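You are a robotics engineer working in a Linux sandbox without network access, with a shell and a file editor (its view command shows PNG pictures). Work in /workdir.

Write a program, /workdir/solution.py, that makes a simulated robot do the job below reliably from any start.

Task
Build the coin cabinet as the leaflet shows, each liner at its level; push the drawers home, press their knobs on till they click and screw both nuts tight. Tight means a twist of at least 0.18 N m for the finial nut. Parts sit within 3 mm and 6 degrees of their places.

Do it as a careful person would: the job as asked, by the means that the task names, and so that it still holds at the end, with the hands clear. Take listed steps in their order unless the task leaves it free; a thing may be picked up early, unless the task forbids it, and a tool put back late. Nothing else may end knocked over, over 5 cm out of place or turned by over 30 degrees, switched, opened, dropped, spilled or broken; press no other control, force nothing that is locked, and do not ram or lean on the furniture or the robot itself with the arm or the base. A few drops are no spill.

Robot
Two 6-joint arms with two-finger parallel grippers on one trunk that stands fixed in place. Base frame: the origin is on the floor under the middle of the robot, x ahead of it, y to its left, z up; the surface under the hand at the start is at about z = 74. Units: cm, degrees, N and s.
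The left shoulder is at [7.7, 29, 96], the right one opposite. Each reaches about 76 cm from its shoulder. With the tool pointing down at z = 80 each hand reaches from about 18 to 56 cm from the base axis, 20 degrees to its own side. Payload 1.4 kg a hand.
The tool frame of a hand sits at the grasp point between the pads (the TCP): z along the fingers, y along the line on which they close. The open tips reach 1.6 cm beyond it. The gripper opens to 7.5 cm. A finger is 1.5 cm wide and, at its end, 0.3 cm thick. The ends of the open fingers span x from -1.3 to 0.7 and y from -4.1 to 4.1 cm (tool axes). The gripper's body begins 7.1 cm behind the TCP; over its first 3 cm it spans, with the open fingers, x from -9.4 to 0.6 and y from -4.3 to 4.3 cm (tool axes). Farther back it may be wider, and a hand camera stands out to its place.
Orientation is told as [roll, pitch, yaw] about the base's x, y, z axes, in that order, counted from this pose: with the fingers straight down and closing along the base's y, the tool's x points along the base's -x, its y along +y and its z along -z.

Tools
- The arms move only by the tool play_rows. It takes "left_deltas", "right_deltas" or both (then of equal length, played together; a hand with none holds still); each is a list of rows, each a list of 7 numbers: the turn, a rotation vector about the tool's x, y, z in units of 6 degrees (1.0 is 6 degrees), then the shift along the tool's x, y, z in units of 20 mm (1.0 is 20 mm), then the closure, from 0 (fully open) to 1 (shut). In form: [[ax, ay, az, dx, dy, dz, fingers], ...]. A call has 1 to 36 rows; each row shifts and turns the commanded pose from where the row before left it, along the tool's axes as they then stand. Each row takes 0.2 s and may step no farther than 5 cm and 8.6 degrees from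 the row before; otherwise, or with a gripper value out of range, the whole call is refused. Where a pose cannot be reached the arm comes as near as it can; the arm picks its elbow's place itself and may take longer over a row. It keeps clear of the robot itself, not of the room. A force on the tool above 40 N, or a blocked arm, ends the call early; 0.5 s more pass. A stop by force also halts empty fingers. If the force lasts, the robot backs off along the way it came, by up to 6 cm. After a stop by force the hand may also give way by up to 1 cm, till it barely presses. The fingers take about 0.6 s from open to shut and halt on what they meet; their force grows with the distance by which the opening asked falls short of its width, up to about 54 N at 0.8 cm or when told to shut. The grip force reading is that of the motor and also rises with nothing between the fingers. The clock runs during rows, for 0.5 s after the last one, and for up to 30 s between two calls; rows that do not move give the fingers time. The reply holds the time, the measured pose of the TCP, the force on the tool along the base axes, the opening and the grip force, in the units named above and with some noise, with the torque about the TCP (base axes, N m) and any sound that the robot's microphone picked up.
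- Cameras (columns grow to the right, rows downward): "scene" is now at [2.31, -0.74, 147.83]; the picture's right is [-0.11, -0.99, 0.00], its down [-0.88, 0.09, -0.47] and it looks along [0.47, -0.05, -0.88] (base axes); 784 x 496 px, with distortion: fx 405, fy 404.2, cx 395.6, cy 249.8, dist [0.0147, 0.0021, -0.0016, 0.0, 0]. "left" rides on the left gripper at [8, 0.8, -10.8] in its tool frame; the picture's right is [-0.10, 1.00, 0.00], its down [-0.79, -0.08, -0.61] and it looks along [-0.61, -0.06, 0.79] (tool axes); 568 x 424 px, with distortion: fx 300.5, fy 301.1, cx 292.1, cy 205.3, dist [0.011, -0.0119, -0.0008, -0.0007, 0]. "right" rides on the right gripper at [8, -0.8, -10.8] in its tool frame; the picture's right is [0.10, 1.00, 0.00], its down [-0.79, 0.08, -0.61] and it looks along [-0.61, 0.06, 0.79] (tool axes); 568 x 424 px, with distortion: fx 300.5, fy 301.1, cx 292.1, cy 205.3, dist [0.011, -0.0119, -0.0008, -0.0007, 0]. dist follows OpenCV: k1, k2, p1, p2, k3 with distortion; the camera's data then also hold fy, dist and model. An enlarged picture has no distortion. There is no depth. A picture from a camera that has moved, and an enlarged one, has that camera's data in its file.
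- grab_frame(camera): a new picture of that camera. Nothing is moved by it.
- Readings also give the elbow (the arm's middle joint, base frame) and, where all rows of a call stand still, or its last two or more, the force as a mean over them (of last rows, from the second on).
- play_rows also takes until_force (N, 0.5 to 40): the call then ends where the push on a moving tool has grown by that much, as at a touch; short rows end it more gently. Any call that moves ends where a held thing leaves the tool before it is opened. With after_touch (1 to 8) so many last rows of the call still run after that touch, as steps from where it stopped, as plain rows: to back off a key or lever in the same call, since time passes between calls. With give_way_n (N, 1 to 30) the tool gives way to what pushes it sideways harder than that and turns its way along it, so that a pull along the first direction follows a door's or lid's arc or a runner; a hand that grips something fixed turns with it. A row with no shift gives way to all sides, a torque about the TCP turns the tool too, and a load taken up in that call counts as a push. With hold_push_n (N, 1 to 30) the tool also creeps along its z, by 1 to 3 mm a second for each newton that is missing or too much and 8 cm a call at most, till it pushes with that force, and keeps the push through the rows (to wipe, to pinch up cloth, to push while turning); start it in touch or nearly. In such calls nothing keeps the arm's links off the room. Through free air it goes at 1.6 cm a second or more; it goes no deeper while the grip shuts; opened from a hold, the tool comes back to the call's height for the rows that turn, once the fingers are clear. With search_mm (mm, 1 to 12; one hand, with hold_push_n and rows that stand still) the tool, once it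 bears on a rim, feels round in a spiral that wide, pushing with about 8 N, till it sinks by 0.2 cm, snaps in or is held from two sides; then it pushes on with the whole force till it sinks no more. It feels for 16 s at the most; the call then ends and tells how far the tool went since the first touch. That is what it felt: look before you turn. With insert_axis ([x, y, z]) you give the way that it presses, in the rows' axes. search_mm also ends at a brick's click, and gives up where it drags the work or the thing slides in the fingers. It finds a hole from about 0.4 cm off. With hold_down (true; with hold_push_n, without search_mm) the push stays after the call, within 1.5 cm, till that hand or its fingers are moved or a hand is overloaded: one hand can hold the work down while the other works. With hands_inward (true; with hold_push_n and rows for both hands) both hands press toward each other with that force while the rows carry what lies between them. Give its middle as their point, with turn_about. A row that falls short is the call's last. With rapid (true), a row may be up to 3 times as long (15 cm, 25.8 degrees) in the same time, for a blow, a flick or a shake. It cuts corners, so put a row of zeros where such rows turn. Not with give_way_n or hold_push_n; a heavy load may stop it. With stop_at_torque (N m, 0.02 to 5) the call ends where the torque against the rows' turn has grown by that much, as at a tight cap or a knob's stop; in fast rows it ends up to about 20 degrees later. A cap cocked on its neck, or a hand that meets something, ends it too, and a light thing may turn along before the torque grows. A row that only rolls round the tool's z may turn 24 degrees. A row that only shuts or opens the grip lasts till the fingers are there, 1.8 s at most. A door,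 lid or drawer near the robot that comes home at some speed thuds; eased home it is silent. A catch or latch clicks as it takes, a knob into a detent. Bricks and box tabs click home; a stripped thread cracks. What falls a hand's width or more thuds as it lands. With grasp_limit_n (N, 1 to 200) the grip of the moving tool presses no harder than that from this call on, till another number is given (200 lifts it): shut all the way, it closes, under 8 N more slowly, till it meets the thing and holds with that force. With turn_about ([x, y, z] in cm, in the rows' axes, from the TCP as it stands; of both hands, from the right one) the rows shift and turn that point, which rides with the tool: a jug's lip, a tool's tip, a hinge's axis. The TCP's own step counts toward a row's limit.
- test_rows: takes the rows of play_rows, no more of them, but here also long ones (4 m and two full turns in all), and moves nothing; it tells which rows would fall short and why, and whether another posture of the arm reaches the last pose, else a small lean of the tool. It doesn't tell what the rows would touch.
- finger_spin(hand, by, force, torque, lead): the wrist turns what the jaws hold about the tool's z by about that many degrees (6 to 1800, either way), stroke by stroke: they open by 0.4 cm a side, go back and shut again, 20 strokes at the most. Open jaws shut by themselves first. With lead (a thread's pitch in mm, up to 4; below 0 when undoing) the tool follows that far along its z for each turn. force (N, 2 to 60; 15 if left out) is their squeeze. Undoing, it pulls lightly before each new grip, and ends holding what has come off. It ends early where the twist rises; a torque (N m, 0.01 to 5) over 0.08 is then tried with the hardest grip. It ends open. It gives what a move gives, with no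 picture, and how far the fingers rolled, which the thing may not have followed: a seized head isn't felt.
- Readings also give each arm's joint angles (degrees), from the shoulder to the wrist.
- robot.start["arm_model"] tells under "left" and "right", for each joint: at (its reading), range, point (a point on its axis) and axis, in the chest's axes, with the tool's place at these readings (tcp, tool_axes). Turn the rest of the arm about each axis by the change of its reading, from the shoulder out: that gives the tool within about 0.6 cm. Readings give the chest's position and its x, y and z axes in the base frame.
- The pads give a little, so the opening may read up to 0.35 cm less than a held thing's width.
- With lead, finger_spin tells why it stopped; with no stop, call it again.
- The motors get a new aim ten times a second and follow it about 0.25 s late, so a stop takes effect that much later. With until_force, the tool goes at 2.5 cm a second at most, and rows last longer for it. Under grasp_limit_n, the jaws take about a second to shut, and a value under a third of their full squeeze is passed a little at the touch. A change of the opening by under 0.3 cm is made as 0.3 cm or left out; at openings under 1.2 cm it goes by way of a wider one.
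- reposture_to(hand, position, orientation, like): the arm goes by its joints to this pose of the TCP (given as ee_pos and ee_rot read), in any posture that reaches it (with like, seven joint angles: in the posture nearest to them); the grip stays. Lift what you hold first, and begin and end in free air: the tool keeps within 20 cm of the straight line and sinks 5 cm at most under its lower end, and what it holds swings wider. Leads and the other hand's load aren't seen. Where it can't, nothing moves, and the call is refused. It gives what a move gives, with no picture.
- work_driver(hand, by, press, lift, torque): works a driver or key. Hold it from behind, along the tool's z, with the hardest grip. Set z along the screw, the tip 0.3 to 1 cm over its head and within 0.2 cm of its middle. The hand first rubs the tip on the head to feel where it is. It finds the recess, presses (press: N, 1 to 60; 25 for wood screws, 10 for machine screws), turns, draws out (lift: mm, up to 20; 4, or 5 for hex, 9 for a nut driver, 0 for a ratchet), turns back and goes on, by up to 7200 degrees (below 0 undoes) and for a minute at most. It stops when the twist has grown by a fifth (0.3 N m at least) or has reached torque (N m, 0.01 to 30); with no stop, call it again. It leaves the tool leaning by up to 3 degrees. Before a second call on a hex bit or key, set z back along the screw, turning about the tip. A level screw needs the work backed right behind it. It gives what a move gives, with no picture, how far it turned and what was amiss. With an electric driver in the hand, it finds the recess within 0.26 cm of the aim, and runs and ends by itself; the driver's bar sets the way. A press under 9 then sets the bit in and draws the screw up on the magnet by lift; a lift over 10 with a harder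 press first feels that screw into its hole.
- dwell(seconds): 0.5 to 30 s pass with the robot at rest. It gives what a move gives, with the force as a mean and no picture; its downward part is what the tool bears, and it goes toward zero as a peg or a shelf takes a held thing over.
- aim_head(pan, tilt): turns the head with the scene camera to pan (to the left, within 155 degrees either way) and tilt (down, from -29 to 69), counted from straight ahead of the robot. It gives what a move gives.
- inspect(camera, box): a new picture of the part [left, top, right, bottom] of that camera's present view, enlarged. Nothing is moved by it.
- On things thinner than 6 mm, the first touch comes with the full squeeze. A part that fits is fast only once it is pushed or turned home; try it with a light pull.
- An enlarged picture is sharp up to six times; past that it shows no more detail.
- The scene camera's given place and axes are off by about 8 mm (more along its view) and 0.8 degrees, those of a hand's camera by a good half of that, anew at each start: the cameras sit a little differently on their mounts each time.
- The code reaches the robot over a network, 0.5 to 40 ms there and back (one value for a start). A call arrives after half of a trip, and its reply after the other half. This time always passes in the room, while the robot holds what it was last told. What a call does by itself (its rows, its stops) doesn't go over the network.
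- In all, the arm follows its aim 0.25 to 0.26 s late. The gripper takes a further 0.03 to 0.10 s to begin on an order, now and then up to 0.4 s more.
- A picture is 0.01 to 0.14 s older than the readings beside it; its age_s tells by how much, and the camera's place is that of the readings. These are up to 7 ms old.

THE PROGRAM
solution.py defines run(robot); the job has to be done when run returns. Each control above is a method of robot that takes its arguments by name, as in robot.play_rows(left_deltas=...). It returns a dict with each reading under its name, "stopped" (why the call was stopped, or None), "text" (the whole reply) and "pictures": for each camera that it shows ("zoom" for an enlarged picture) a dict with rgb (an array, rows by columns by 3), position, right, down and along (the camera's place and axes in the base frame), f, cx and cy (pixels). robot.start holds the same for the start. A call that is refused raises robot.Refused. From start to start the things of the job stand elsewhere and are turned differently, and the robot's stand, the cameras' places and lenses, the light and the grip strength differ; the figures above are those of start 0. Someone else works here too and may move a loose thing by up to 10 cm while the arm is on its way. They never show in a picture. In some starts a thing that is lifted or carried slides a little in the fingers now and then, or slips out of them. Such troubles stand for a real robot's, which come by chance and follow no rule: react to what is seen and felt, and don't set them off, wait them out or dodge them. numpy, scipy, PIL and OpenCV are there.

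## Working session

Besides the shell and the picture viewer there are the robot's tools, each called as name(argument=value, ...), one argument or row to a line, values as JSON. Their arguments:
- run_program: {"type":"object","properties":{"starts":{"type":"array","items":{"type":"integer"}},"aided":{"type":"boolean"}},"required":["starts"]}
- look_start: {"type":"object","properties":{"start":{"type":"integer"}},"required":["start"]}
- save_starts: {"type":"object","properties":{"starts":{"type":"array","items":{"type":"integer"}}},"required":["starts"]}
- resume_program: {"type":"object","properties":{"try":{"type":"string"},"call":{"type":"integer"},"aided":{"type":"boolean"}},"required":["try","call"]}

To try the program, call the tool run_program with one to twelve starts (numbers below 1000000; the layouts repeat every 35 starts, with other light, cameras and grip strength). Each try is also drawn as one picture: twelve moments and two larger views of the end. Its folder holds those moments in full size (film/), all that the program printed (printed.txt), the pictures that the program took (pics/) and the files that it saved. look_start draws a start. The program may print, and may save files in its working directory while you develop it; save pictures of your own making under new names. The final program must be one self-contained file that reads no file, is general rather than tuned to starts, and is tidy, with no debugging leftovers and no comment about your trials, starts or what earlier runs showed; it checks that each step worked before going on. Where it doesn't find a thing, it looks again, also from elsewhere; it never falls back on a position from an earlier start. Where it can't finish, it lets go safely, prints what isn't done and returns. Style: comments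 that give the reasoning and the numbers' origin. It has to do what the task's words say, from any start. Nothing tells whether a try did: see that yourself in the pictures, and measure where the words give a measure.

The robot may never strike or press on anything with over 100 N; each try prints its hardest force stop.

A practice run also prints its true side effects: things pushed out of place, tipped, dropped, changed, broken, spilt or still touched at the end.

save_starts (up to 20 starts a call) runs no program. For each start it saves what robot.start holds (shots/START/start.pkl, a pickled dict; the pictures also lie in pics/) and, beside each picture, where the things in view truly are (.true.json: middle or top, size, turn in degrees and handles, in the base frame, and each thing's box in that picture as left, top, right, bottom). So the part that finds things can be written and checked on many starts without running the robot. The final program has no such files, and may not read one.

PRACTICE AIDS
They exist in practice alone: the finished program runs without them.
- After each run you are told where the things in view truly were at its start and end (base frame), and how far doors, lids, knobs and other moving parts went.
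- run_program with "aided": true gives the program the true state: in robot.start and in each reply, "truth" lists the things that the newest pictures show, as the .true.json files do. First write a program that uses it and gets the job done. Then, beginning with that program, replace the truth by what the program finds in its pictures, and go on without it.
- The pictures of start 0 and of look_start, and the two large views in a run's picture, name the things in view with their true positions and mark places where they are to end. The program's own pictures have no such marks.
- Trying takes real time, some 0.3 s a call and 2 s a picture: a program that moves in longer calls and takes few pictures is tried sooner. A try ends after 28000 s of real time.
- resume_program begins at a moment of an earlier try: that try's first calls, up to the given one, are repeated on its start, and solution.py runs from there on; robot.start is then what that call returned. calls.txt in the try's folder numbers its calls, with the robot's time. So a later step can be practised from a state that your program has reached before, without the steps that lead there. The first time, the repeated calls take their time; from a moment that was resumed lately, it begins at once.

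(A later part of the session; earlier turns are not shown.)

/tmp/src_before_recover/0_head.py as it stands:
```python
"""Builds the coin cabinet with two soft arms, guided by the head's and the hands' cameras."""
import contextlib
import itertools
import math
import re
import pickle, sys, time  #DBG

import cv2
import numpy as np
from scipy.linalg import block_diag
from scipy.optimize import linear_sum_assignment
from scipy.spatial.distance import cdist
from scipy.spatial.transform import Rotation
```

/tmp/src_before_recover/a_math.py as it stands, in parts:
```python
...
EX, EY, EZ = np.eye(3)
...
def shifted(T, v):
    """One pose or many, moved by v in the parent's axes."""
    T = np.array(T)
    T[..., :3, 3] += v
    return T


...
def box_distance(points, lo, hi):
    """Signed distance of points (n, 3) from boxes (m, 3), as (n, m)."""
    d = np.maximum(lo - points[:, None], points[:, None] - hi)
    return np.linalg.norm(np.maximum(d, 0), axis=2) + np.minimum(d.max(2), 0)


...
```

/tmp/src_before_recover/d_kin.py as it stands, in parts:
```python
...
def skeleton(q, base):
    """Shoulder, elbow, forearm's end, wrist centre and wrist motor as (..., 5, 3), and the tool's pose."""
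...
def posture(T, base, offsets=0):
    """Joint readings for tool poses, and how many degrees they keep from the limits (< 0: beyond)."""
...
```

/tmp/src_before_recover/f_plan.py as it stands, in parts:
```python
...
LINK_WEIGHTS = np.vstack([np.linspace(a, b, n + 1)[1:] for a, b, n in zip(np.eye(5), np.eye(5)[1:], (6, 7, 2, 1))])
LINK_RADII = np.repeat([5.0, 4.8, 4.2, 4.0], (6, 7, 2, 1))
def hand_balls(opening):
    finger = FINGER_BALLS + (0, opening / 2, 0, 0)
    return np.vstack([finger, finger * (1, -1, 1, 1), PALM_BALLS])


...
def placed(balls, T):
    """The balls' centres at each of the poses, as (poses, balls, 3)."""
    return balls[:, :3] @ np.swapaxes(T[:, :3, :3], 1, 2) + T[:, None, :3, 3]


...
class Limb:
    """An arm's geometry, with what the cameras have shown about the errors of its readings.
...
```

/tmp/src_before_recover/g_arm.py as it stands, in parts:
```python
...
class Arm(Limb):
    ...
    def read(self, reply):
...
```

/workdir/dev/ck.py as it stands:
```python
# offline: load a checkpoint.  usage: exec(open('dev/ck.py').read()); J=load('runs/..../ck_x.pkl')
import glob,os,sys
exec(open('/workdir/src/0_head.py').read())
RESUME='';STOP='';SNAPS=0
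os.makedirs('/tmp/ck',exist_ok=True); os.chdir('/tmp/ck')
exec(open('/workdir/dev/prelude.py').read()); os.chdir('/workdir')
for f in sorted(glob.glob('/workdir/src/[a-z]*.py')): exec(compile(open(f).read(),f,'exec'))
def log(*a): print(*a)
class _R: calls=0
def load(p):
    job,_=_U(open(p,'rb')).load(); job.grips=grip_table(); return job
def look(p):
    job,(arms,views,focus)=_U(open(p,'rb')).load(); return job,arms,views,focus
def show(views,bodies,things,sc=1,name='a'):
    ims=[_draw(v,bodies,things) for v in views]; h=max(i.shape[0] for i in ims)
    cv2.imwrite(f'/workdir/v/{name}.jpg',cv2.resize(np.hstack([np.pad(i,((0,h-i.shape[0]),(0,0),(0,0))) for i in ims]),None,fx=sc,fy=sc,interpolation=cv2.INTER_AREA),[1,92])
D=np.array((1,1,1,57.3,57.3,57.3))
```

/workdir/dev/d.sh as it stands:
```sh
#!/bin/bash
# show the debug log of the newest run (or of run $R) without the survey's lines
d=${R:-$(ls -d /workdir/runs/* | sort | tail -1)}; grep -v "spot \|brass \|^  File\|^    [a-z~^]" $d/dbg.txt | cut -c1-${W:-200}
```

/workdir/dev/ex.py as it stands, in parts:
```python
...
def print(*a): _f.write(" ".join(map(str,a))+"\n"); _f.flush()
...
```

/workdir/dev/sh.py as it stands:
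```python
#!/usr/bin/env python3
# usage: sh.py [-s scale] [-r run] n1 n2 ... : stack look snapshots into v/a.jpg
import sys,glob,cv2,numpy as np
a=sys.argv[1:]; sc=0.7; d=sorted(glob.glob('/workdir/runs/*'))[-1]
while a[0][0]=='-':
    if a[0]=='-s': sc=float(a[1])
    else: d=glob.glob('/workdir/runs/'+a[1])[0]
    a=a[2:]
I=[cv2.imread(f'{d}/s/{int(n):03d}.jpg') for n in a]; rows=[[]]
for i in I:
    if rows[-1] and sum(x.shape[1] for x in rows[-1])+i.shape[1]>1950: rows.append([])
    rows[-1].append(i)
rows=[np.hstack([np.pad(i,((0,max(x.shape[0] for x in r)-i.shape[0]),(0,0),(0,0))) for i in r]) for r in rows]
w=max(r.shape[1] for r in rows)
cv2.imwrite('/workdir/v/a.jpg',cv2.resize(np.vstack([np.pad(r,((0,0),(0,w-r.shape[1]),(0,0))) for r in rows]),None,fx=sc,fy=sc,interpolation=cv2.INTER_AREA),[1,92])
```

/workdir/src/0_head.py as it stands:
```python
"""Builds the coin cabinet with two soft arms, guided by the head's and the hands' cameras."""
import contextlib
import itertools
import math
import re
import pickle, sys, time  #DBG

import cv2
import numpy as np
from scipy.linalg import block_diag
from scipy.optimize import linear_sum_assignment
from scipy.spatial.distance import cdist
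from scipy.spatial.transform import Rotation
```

View /workdir/v/a.jpg

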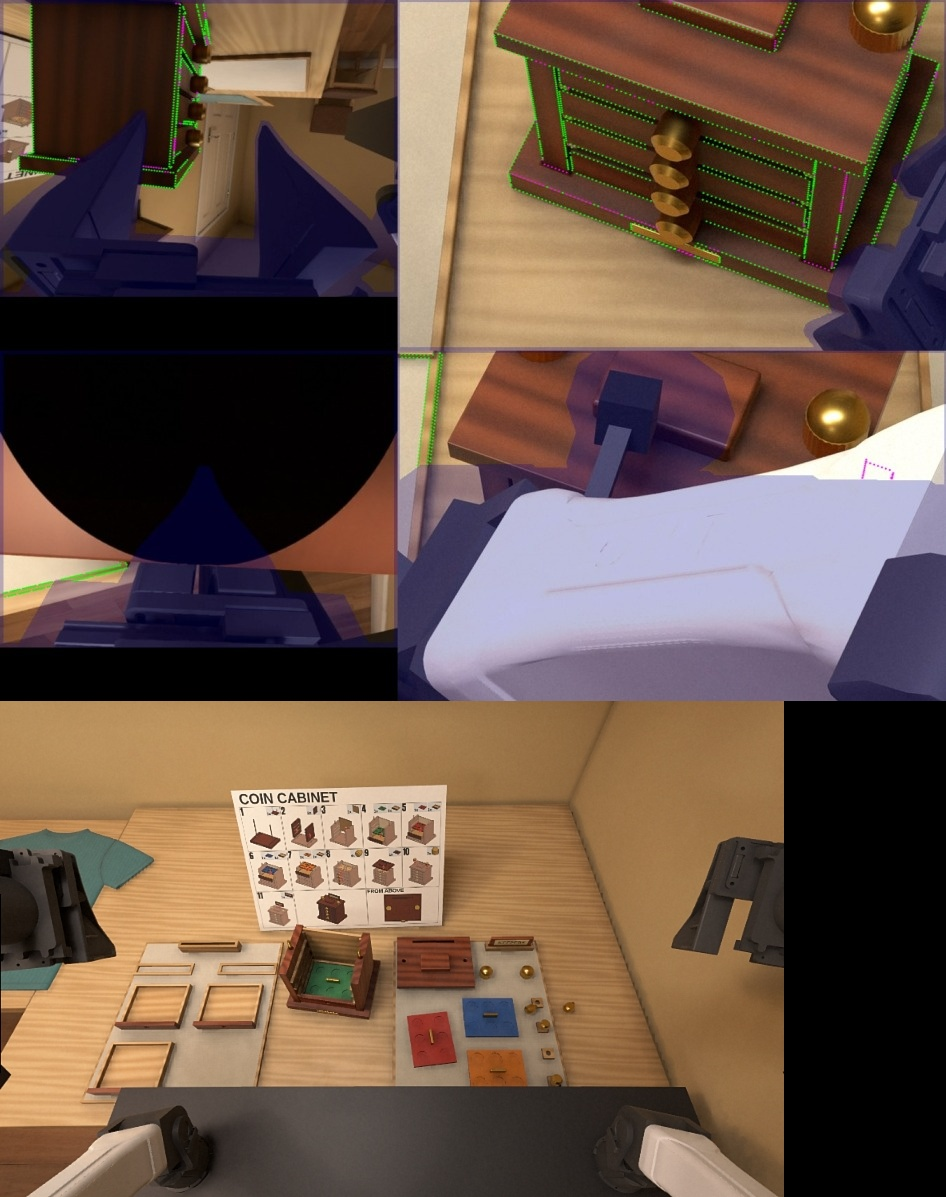

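```bash
cd /workdir; R=runs/040_start3 W=170 dev/d.sh | grep -v "^travel\|   step\|^ closed\|^      [a-z]\|stops so far': '[0-9]*, the hardest at [0-9]* N'}$" | sed -n '/CHECKPOINT knob 1/,$p' | head -150
```

```text
=== CHECKPOINT knob 1 call 926 real 1021 t 1163.7
choose {0: np.float64(-6.860344130581078), 1: np.float64(-1.967457120747595)}
TAKE knob 2 right score -2.0 tcp [1.02 0.   1.32] z [-0.97  0.   -0.26] x [ 0.26  0.   -0.97] to [36.17  0.03 77.03] 159
 look #95 c932 True [0.93] right [ 0.01 -0.04 -0.1  -0.2  -0.    0.07] 
 at grip, miss [-0.05  0.03 -0.01  0.15 -0.19 -0.03] opening 3.60
PUT knob 2 right [36.17  0.03 77.03] 0
 watch left from [-0.09 29.33  5.92] sine 0.98 [np.float64(0.1), np.float64(0.68), np.float64(0.42)]
 look #96 c946 True [0.83, 0.86, 0.84] right [ 0.07 -0.06 -0.05 -0.01 -0.21 -0.26] left [ 0.22  0.08 -0.18  0.26 -0.85 -0.18] 
  line up: miss 0.57 [-0.48 -0.07 -0.21  0.84  1.88 -0.07]
 look #97 c954 True [0.76, 0.81, 0.78] right [ 0.06  0.   -0.    0.05 -0.29 -0.15] left [ 0.01 -0.03 -0.01 -0.04 -0.07 -0.04] 
  line up: miss 0.29 [ 0.25  0.04 -0.05 -0.7  -2.26  0.37]
  press 4 [-0.15 -0.    0.1   0.08  0.29  0.13] [-2.7  5.5  2. ] 
  press 6 [-0.16 -0.03  0.04  0.09  0.29  0.13] [-3.1  5.5  1.4] 
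  press 8 [-0.14 -0.01  0.01  0.01  0.3   0.03] [-4.3  5.6  1.1] 
  press 10 [-0.16 -0.03 -0.04 -0.05  0.28  0.32] [-8.1  2.8  0.8] 
  press 12 [-0.14 -0.03 -0.13 -0.06  0.28  0.42] [-11.3   2.3   1.4] 
  press 14 [-0.17 -0.04 -0.36 -0.14  0.19  0.31] [-9.7  7.7  2.1] 
  press 16 [-0.15 -0.12 -1.15 -0.27 -0.46 -0.04] [-9.7 -1.   0.6] 
 look #98 c989 False [0.42, 0.51, 0.41] right [ 0.1   0.15  0.03  0.3  -0.22  0.18] left [ 0.06  0.01 -0.07  0.08 -0.3  -0.12] 
 placed knob 2 False off 1.03 [-0.67 -0.31 -0.67 -0.45  2.93  0.49]
TROUBLE knob 1 the knob 2 is not seen in its place 
choose {}
 watch right from [-11.67 -21.18   2.5 ] sine 0.95 [np.float64(0.24)]
 look #99 c1014 True [0.88, 0.85, 0.89] right [-0.08 -0.06 -0.15 -0.27  0.33 -0.08] 
 look #100 c1014 False [0.77, 0.75, 0.7] right [ 0.01 -0.02 -0.01 -0.12  0.   -0.05] 
 look #101 c1014 False [0.69, 0.78, 0.67] right [ 0.01 -0.   -0.   -0.02 -0.01 -0.04] 
TAKE knob 2 right score -6.2 tcp [1.6  0.   0.82] z [-0.87  0.    0.5 ] x [ 0.5  -0.    0.87] to [ 30.79 -18.43  75.7 ] -60
 look #102 c1033 True [0.88, 0.88, 0.89] right [-0.01  0.01  0.04  0.22 -0.09 -0.3 ] 
 at grip, miss [ 0.07 -0.   -0.04 -0.06 -0.09  0.27] opening 3.60
PUT knob 2 right [ 30.79 -18.43  75.7 ] 0
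 look #103 c1045 True [0.92] right [ 0.16 -0.1  -0.03 -0.33 -0.42  0.04] 
  line up: miss 0.48 [-0.19 -0.42 -0.09 -0.02  0.04 -0.1 ]
 look #104 c1062 True [0.86, 0.83, 0.9] right [-0.04 -0.01 -0.02 -0.13 -0.07  0.37] 
 placed knob 2 True off 0.32 [-0.28 -0.1   0.11  0.06  0.66  0.08]
TAKE knob 2 right score -0.9 tcp [1.07 0.   1.98] z [-0.77  0.   -0.64] x [ 0.64  0.   -0.77] to [37.1  -0.76 76.95] -129
 look #105 c1067 True [0.88, 0.87, 0.87] right [ 0.   -0.09  0.29 -0.32 -0.35 -0.18] 
 at grip, miss [ 0.09 -0.01  0.09 -0.49 -0.06  0.26] opening 3.60
PUT knob 2 right [37.14 -0.67 76.9 ] 0
 watch left from [ 7.2  23.17  2.96] sine 1.00 [np.float64(0.17), np.float64(0.82), np.float64(0.42)]
 look #106 c1083 True [0.8, 0.45, 0.69] right [-0.09  0.33 -0.15  1.13 -0.07 -0.15] left [ 0.23  0.06 -0.23  0.38 -0.55  0.04] 
  line up: miss 0.90 [-0.74  0.24 -0.44  0.75 -0.55  1.01]
 look #107 c1091 True [0.81, 0.78, 0.82] right [ 0.01 -0.01 -0.03 -0.2  -0.02  0.16] left [-0.01  0.   -0.    0.03  0.01 -0.03] 
  line up: miss 0.18 [ 0.1   0.08  0.12 -0.23  0.44  0.01]
  press 4 [ 0.01 -0.05  0.04  0.16  0.11 -0.04] [-3.   6.5  0.8] 
  press 6 [ 0.02 -0.09  0.05  0.22  0.03 -0.13] [-3.3  3.5 -0.1] 
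  press 8 [ 0.03 -0.12 -0.01  0.17 -0.08 -0.47] [-4.3  7.2  0.1] 
      REPLY play_rows None {'heard': 'snap'}
  press 10 [ 0.11 -0.12 -0.12  0.18 -0.47 -0.57] [-3.8  7.2 -0.8] snap
 look #108 c1118 True [0.69, 0.73, 0.69] right [ 0.11 -0.   -0.04  0.19 -0.23 -0.12] left [-0.04  0.02  0.01  0.07  0.09  0.05] 
 placed knob 2 True off 0.34 [-0.24 -0.18 -0.11  0.33 -0.73 -0.42]
push home -0.017330386108476148
=== CHECKPOINT knob 2 call 1118 real 1199 t 1379.3
choose {1: np.float64(-7.167935153225471), 2: np.float64(-5.8745619813424845), 3: np.float64(-0.5534300834418853)}
TAKE knob 4 right score -0.6 tcp [0.89 0.   2.4 ] z [-0.57  0.   -0.82] x [-0.82  0.    0.57] to [37.03 -0.63 79.88] -161
 look #109 c1124 True [0.98] right [-0.    0.02 -0.18  0.12 -0.19 -0.21] 
 at grip, miss [-0.1  -0.07  0.1   0.12 -0.06  0.16] opening 3.60
PUT knob 4 right [37.03 -0.63 79.88] 0
 watch left from [ 0.12 23.97  4.8 ] sine 0.98 [np.float64(0.17), np.float64(0.72), np.float64(0.42)]
 look #110 c1142 True [0.89, 0.6, 0.65] right [-0.11  0.21 -0.27  0.8   0.61 -0.04] left [ 0.06  0.1  -0.22  0.58 -0.42 -0.2 ] 
  line up: miss 0.82 [-0.78 -0.01 -0.2   0.86  0.85  0.61]
 look #111 c1149 True [0.89, 0.9, 0.9] right [-0.04  0.03 -0.03  0.13  0.14  0.01] left [ 0.02  0.    0.01  0.   -0.06 -0.03] 
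  line up: miss 0.25 [-0.04  0.24 -0.05  0.05  0.69 -1.02]
  press 4 [ 0.14 -0.12 -0.07 -0.16 -0.2  -0.18] [-1.3 -2.2 -0.7] 
  press 6 [ 0.19 -0.12 -0.3  -0.69 -0.76 -0.95] [-2.1  1.  -1.6] 
  press 8 [ 0.21 -0.14 -0.44 -1.03 -0.75 -1.39] [-5.1  5.8 -0.9] 
      REPLY play_rows None {'heard': 'snap'}
  press 10 [ 0.21 -0.11 -0.54 -1.4  -0.74 -1.89] [-5.4  7.2 -0.6] snap
 look #112 c1174 True [0.83, 0.82, 0.8] right [-0.03  0.03 -0.16  0.28  0.26 -0.1 ] left [-0.03 -0.   -0.   -0.02  0.05 -0.04] 
 placed knob 4 True off 0.14 [-0.13  0.01 -0.   -0.19 -0.35 -1.13]
push home 0.07243551391116654
=== CHECKPOINT knob 3 call 1174 real 1279 t 1458.8
choose {2: np.float64(-5.977691800799617), 3: -inf}
TAKE knob 3 right score -6.0 tcp [1.6  0.   0.82] z [-0.87  0.    0.5 ] x [-0.5   0.   -0.87] to [26.69 -2.46 74.9 ] -90
 look #113 c1180 True [0.89, 0.83, 0.89] right [-0.17  0.03 -0.04  0.14  0.29 -0.12] 
 look #114 c1184 True [0.9] right [-0.01 -0.    0.02  0.02 -0.03 -0.04] 
 at grip, miss [-0.02 -0.04 -0.04 -0.12 -0.    0.06] opening 2.90
PUT knob 3 right [26.69 -2.46 74.9 ] 0
 look #115 c1194 True [0.86, 0.86, 0.84] right [-0.03 -0.04 -0.16 -0.07  0.18 -0.21] 
  line up: miss 0.52 [-0.47 -0.18  0.01 -0.07  0.48 -0.58]
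 look #116 c1211 True [0.86, 0.77, 0.86] right [-0.14 -0.01 -0.06 -0.02  0.3   0.17] 
 placed knob 3 True off 0.52 [-0.39  0.19  0.28 -0.54  0.71  0.02]
TAKE knob 3 left score -1.0 tcp [1.02 0.   2.12] z [-0.71  0.   -0.71] x [-0.71  0.    0.71] to [36.97 -0.72 82.69] -118
 look #117 c1217 True [0.89, 0.76, 0.83] left [-0.23  0.11 -0.07  0.4   0.56 -0.14] 
 at grip, miss [ 0.05 -0.07  0.03 -0.11  0.04 -0.04] opening 3.60
PUT knob 3 left [36.89 -0.61 82.7 ] 0
 watch right from [-15.31 -25.23  -4.09] sine 0.99 [np.float64(0.29), np.float64(0.5), np.float64(0.44)]
 look #118 c1232 True [0.8, 0.59, 0.56] left [-0.2   0.14 -0.19  0.38  0.66 -0.19] right [-0.07 -0.02 -0.23 -0.37 -0.1  -0.01] 
  line up: miss 0.49 [-0.47 -0.01 -0.01  0.35  1.4  -0.21]
 look #119 c1239 True [0.8, 0.86, 0.85] left [-0.07 -0.08 -0.   -0.07  0.13 -0.37] right [ 0.03  0.01 -0.    0.02 -0.07  0.08] 
  line up: miss 0.17 [-0.07 -0.13  0.04 -0.82 -0.71 -0.28]
  press 4 [ 0.11 -0.03 -0.05  0.08  0.28 -0.09] [-4.5  3.2 -0.1] 
  press 6 [ 0.17 -0.05 -0.08  0.38  0.46 -0.09] [-3.3  1.5 -1.5] 
  press 8 [ 0.3  -0.03 -0.15  0.43  0.64 -0.25] [-5.9  5.1 -0.7] 
  press 10 [ 0.39  0.02 -0.16  0.77  1.12 -0.18] [-7.7  4.2 -0.3] 
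  press 12 [ 0.44  0.05 -0.2   0.94  1.59 -0.28] [-7.7  4.1 -1.2] 
      REPLY play_rows None {'heard': 'snap'}
  press 14 [ 0.41  0.03 -0.33  1.12  2.07 -0.14] [-8.4  5.2 -1.2] snap
 look #120 c1264 True [0.84, 0.67, 0.79] left [-0.08  0.11 -0.1   0.13  0.38  0.37] right [-0.02  0.01  0.01  0.07  0.06 -0.05] 
 placed knob 3 True off 0.24 [-0.17  0.08 -0.1   0.3   2.36 -0.37]
push home 0.11503516933947111
=== CHECKPOINT knob 4 call 1264 real 1385 t 1568.8
choose {3: np.float64(-6.899379980032666)}
TAKE knob 1 right score -6.9 tcp [1.6  0.   0.82] z [-0.87  0.    0.5 ] x [-0.5   0.   -0.87] to [26.69 -2.46 74.9 ] -90
 look #121 c1270 True [0.88, 0.76, 0.85] right [ 0.19  0.11 -0.03  0.42 -0.47  0.13] 
 at grip, miss [-0.02 -0.02  0.07 -0.18 -0.03  0.1 ] opening 2.60
PUT knob 1 right [26.69 -2.46 74.9 ] 0
      REPLY play_rows None {'right hand out of reach, approached as far as the arm can': "row 15 (row 15: the arm would meet the robot's body; short by 0.3 cm and 2.0 deg
 look #122 c1281 True [0.87, 0.86, 0.82] right [-0.06  0.02 -0.02  0.13  0.02  0.06] 
  line up: miss 28.87 [ -6.34 -23.12  12.24 -12.86  17.01 -92.05]
      REPLY play_rows stopped in row 27 (right hand): the force on the tool passed its limit at 49 N (the readings are from after the stop); the commanded pose is now the
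TROUBLE knob 4 the right arm stopped in row 27 (right hand): the force on the tool passed its limit at 49 N (the readings are from after the stop); the commanded pose is 
choose {}
PUT knob 1 right [42.41 -2.56 74.9 ] 0
      REPLY play_rows stopped in row 15 (right hand): the force on the tool passed its limit at 58 N (the readings are from after the stop); the commanded pose is now the
TROUBLE knob 4 the right arm stopped in row 15 (right hand): the force on the tool passed its limit at 58 N (the readings are from after the stop); the commanded pose is 
PUT knob 1 right [42.41 -2.56 74.9 ] 0
      REPLY play_rows stopped in row 4 (right hand): the force on the tool passed its limit at 56 N (the readings are from after the stop); the commanded pose is now the 
TROUBLE knob 4 the right arm stopped in row 4 (right hand): the force on the tool passed its limit at 56 N (the readings are from after the stop); the commanded pose is n
PUT knob 1 right [42.41 -2.56 74.9 ] 0
      REPLY play_rows stopped in row 4 (right hand): the force on the tool passed its limit at 62 N (the readings are from after the stop); the commanded pose is now the 
TROUBLE knob 4 the right arm stopped in row 4 (right hand): the force on the tool passed its limit at 62 N (the readings are from after the stop); the commanded pose is n
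PUT knob 1 right [42.41 -2.56 74.9 ] 0
      REPLY play_rows stopped in row 4 (right hand): the force on the tool passed its limit at 55 N (the readings are from after the stop); the commanded pose is now the 
TROUBLE knob 4 the right arm stopped in row 4 (right hand): the force on the tool passed its limit at 55 N (the readings are from after the stop); the commanded pose is n
=== CHECKPOINT end call 1309 real 1455 t 1636.9
PUT knob 1 right [42.41 -2.56 74.9 ] 0
      REPLY play_rows stopped in row 4 (right hand): the force on the tool passed its limit at 60 N (the readings are from after the stop); the commanded pose is now the 
tray off [-0.13  0.28 -0.36  0.66  0.9   1.34]
tray off [ 0.21 -0.17 -0.11 -0.39  0.24 -0.19]
```

```bash
cd /workdir; R=runs/040_start3 W=190 dev/d.sh | sed -n '/look #96 /,/look #98 /p' | grep -v "^  press" ; python3 dev/sh.py -r 040_start3 -s 0.62 97 98
```

```text
 look #96 c946 True [0.83, 0.86, 0.84] right [ 0.07 -0.06 -0.05 -0.01 -0.21 -0.26] left [ 0.22  0.08 -0.18  0.26 -0.85 -0.18] 
      plinth [-0.02 -0.05  0.   -0.    0.01 -0.44] 0.00/0 0.00/0 0.88/169 0.71/116 0.11/4 
      drawer 1 [ 0.03 -0.04  0.01  0.03 -0.4  -0.57] 0.00/0 0.00/0 0.79/56 0.95/177 0.00/0 
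      knob 2 [ 0.1  -0.    0.11 -0.02 -1.61  0.08] 0.00/0 0.00/0 1.00/4 1.00/26 0.00/0 | 66 85 37 0 88 97 64
  line up: miss 0.57 [-0.48 -0.07 -0.21  0.84  1.88 -0.07]
 look #97 c954 True [0.76, 0.81, 0.78] right [ 0.06  0.   -0.    0.05 -0.29 -0.15] left [ 0.01 -0.03 -0.01 -0.04 -0.07 -0.04] 
      plinth [-0.01 -0.04  0.    0.01  0.01 -0.11] 0.00/0 0.00/0 0.82/159 0.74/139 0.24/10 
      drawer 1 [ 0.01 -0.03 -0.   -0.06 -0.17 -0.13] 0.00/0 0.00/0 0.76/45 0.95/151 0.00/0 
      knob 2 [ 0.09 -0.01  0.09 -0.05  2.08  0.18] 0.00/0 0.00/0 0.80/8 0.84/46 0.00/0 | 77 84 30 0 88 98 58
  line up: miss 0.29 [ 0.25  0.04 -0.05 -0.7  -2.26  0.37]
   step 0.21 -> 1.05 astray 0.08 [ 0.06 -0.03  0.   -0.24 -0.25  0.09] lag [-0.1 -0.  -0.  -0.   0.4 -0.5] F [1.2 1.3 0. ]
   step 0.14 -> 0.89 astray 0.32 [-0.3  -0.11  0.    0.1   0.17  0.03] lag [ 0.  -0.1 -0.7  0.8  0.2 -0.1] F [ 0.2  3.1 -0.2]
   step 0.02 -> 0.90 astray 0.22 [-0.21 -0.04  0.    0.13  0.18 -0.06] lag [ 0.  -0.  -1.   1.1  0.1  0. ] F [ 0.3  1.1 -2.6]
   step 0.02 -> 0.98 astray 0.18 [ 0.05  0.17  0.    0.18  0.1  -0.26] lag [-0.1  0.  -0.7  1.   0.   0. ] F [-1.8 -2.5 -0.6]
   step 0.02 -> 0.96 astray 0.13 [-0.08 -0.1   0.    0.19  0.17  0.14] lag [-0.1  0.1 -1.2  1.2 -0.1  0.2] F [ 2.4  3.7 -1.7]
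   step 0.02 -> 0.92 astray 0.09 [0.06 0.07 0.   0.12 0.09 0.04] lag [-0.   0.  -0.8  0.9 -0.1  0.3] F [-1.  -1.8 -0.8]
   step 0.02 -> 0.89 astray 0.21 [ 0.15  0.15  0.   -0.03  0.11 -0.16] lag [-0.   0.  -0.3  0.7 -0.2  0.3] F [-2.  -4.1 -0.6]
   step 0.23 -> 0.72 astray 0.19 [ 0.16  0.1   0.   -0.23  0.11 -0.16] lag [-0.1  0.  -0.2  0.5 -0.3  0.1] F [-0.7 -1.3  0.5]
   step 0.23 -> 0.54 astray 0.10 [ 0.08  0.06  0.   -0.45  0.01 -0.07] lag [-0.1 -0.2  0.1  0.3 -0.3 -0.3] F [-2.4 -4.4  1.7]
   step 0.23 -> 0.43 astray 0.06 [ 0.05  0.04  0.   -0.47  0.1   0.04] lag [-0.2 -0.3  0.3 -0.  -0.4 -0.6] F [-1.3  0.3  1.3]
   step 0.23 -> 0.36 astray 0.06 [-0.03 -0.05  0.   -0.11  0.49  0.27] lag [-0.3 -0.3  0.2 -0.2 -0.8 -0.3] F [-1.4  2.7  0.7]
   step 0.08 -> 0.35 astray 0.08 [-0.05 -0.05  0.   -0.21  0.59  0.28] lag [-0.4 -0.3  0.3 -0.2 -0.9 -0.5] F [-4.1 -1.8  1.5]
   step 0.14 -> 0.35 astray 0.07 [-0.03 -0.04  0.   -0.3   0.99  0.31] lag [-0.4 -0.3  0.5 -0.6 -1.3 -0.5] F [-3.5  0.2  0.7]
   step 0.27 -> 0.30 astray 0.24 [-0.2  -0.09  0.   -0.12  1.48  0.46] lag [-0.5 -0.4  0.4 -0.5 -1.7 -0.3] F [-6.1  0.6  1.4]
   step 0.23 -> 0.29 astray 0.35 [-0.29 -0.14  0.   -0.09  1.99  0.41] lag [-0.6 -0.2  0.  -0.3 -2.2 -0.3] F [-3.9  5.6  1.3]
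   step 0.23 -> 0.25 astray 0.36 [-0.3  -0.14  0.   -0.09  2.29  0.44] lag [-0.7 -0.2  0.  -0.5 -2.6 -0.3] F [-4.8  3.3  1.5]
   step 0.23 -> 0.23 astray 0.49 [-0.42 -0.16  0.   -0.18  2.89  0.49] lag [-0.8 -0.3  0.1 -0.6 -3.2 -0.4] F [-7.7  3.   3.1]
 look #98 c989 False [0.42, 0.51, 0.41] right [ 0.1   0.15  0.03  0.3  -0.22  0.18] left [ 0.06  0.01 -0.07  0.08 -0.3  -0.12] 
```

View /workdir/v/a.jpg

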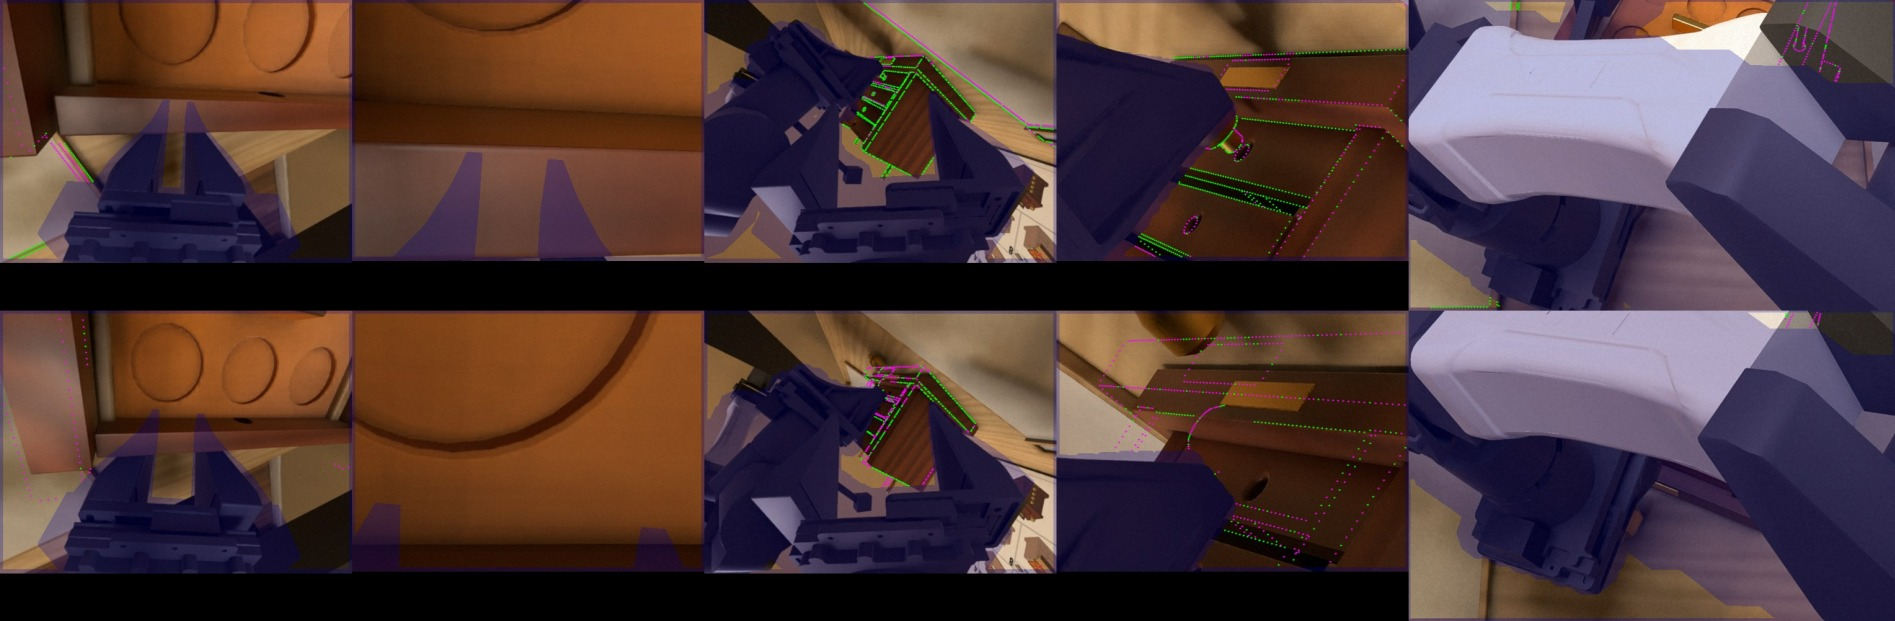

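```bash
cd /workdir; for f in runs/03[0-9]_start0/dbg.txt runs/040_start3/dbg.txt; do grep -B9 "  press 4 " $f | grep "step\|wiggle\|press 4" | awk '/step/{printf "%s ", $4} /wiggle/{printf "w%s ", $3} /press/{print "|"}'; done; grep -h "  press .*snap" runs/03*/dbg.txt | cut -c1-90
```

```text
0.54 0.43 0.36 0.35 0.35 0.30 0.29 0.25 0.23 |
0.79 0.66 0.55 0.39 0.33 0.08 0.02 -0.02 -0.07 |
0.90 0.89 0.60 0.41 0.39 0.33 0.26 0.20 0.17 |
0.91 0.91 0.64 0.40 0.26 0.15 -0.04 -0.11 -0.14 |
```

```bash
cd /workdir; grep -c "left the tool" runs/0*/dbg.txt | grep -v ":0"; grep -h -B2 -A2 "left the tool" runs/0*/dbg.txt | cut -c1-260 | head -20; cat runs/040_start3/printed.txt | tail -3 | cut -c1-200; python3 - <<'E'
import pickle
s=pickle.load(open('/workdir/shots/0/start.pkl','rb')); print(list(s))
E
```

```text
runs/019_start0/dbg.txt:2
runs/020_start0/dbg.txt:2
runs/022_start1/dbg.txt:1
runs/033_start0/dbg.txt:1
 at grip, miss [-0.05  0.03 -0.03 -0.02  0.11  0.44] opening 2.30
 closed 0.98 [-0.24 -0.04  0.03  0.19  0.3  -0.09]
      REPLY play_rows stopped in row 6 (left hand): the held thing left the tool; the commanded pose is now the measured one {'stopped in row 6 (left hand)': 'the held thing left the tool; the commanded pose is now the measured one'}
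Traceback (most recent call last):
  File "solution.py", line 2211, in run
--
  File "solution.py", line 1219, in heed
    raise Trouble(f'the {self.name} arm {reply["stopped"]}')
<run_path>.Trouble: the left arm stopped in row 6 (left hand): the held thing left the tool; the commanded pose is now the measured one

--
 at grip, miss [ 0.05 -0.04 -0.01 -0.24  0.03  0.15] opening 2.30
 closed 0.98 [-0.26 -0.09  0.06  0.28  0.76 -0.03]
      REPLY play_rows stopped in row 6 (left hand): the held thing left the tool; the commanded pose is now the measured one {'stopped in row 6 (left hand)': 'the held thing left the tool; the commanded pose is now the measured one'}
Traceback (most recent call last):
  File "solution.py", line 2340, in run
--
  File "solution.py", line 1234, in play
    raise Trouble(f'the {self.name} arm {stopped}')
<run_path>.Trouble: the left arm stopped in row 6 (left hand): the held thing left the tool; the commanded pose is now the measured one
knob 4: the right arm stopped in row 4 (right hand): the force on the tool passed its limit at 62 N (the readings are from after the stop); the commanded pose is now the measured one
knob 4: the right arm stopped in row 4 (right hand): the force on the tool passed its limit at 55 N (the readings are from after the stop); the commanded pose is now the measured one
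not done: knob 4
['stopped', 'text', 't', 'left_ee_pos', 'left_ee_rot', 'left_wrist_force', 'left_torque', 'left_opening', 'left_grasp_force', 'left_joint angles', 'left_elbow', 'right_ee_pos', 'right_ee_rot', 'right_wrist_force', 'right_torque', 'right_opening', 'right_grasp_force', 'right_joint angles', 'right_elbow', 'chest position', 'chest axes', 'head pan, tilt', 'pictures', 'arm_model']
```

```bash
cd /workdir; cat > dev/pb4.py <<'E'
exec(open('/workdir/dev/ck.py').read())
good,edge=pickle.load(open('v/body.pkl','rb'))
L=Limb(1)
T=np.array([shifted(e[1],e[2]*EX) for e in edge]); q=posture(T,L.base)[0]; j,_=skeleton(q,L.base); links=(LINK_WEIGHTS@j)
hb=hand_balls(7.5)
for w,top in ((5.5,101),(6.5,101),(7,103)):
  C=placed(hb,T); d=box_distance(C.reshape(-1,3),np.array([[-25,-43.6,79],[6-w,30-w,86]]),np.array([[16.5,43.6,86.5],[6+w,30+w,top]])).reshape(len(T),-1,2)-hb[:,3,None]
  dl=(box_distance(links.reshape(-1,3),np.array([[-25,-43.6,79]]),np.array([[16.5,43.6,86.5]])).reshape(len(T),-1)-LINK_RADII).min(1)
  e=np.minimum(d.min((1,2)),dl+1.0)
  print(np.percentile(e,[0,1,5,25,50,75,90,95,98,99,100]))
for i in np.argsort(-e)[:12]:
    k,b=np.unravel_index(d[i].argmin(),d[i].shape); print('%.1f'%e[i],hb[k],b,C[i,k],edge[i][2],q[i].round())
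E
time python3 dev/pb4.py
```

```text
[-3.82 -3.22 -2.37 -1.14 -0.45 -0.19  0.02  0.45  1.35  1.76  5.56]
[-4.82 -4.22 -3.15 -1.47 -0.6  -0.27 -0.06  0.1   1.24  1.64  5.56]
[-5.07 -4.72 -3.87 -1.78 -0.7  -0.29 -0.09  0.    0.18  1.16  5.56]
5.6 [0.49 3.91 1.45 0.16] 0 [ 8.35  6.86 92.22] 0.5 [-77.  -6. 118.  62.   6. -90.]
1.8 [ 0.49 -3.91  1.45  0.16] 0 [ 7.06 -1.74 88.45] 0.9 [-96.  13. 108.  52.  28. -15.]
1.7 [ 0.49 -3.91  1.45  0.16] 0 [13.38  3.57 88.36] 0.6 [-96.  19. 109.  77.  50. -71.]
1.3 [ 0.49 -3.91  1.45  0.16] 0 [ 7.97 -1.36 87.92] 1.2 [-94. -12. 142.   8.  13.  40.]
0.9 [ 0.49 -3.91  1.45  0.16] 1 [14.02 23.94 92.59] 0.7 [-11. -23. 134.  78.   1. -11.]
0.2 [-9.17 -6.2  -6.25  0.2 ] 0 [16.91  4.13 81.23] 0.5 [-59.  17. 162. -48.  13.  73.]
0.2 [ 0.49 -3.91  1.45  0.16] 0 [16.86 37.92 83.53] 1.0 [ 17.   2. 139.  55.  -2.  93.]
0.2 [ 0.73 -6.04 -5.45  0.2 ] 0 [16.86 40.83 83.03] 1.3 [ 22.  19. 143.  36.  -3. 106.]
0.2 [  9.   -0.8 -12.1   2.1] 0 [20.75 33.83 78.96] 0.7 [ 43.  54. 148. -70. -71. -39.]
0.1 [-9.17 -6.2  -6.25  0.2 ] 0 [16.85 -8.9  81.01] 1.3 [-69.  39. 105.  14.  11.  78.]
0.1 [-9.17 -6.2  -6.25  0.2 ] 0 [16.8  21.36 82.72] 1.1 [-22. -12. 169.  -5.  -4. 104.]
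0.1 [0.45 3.96 0.81 0.21] 0 [16.8  -4.26 86.48] 1.2 [ -59.   22.  105.   48.   -9. -109.]
real	0m0.948s
user	0m0.939s
sys	0m0.103s
```

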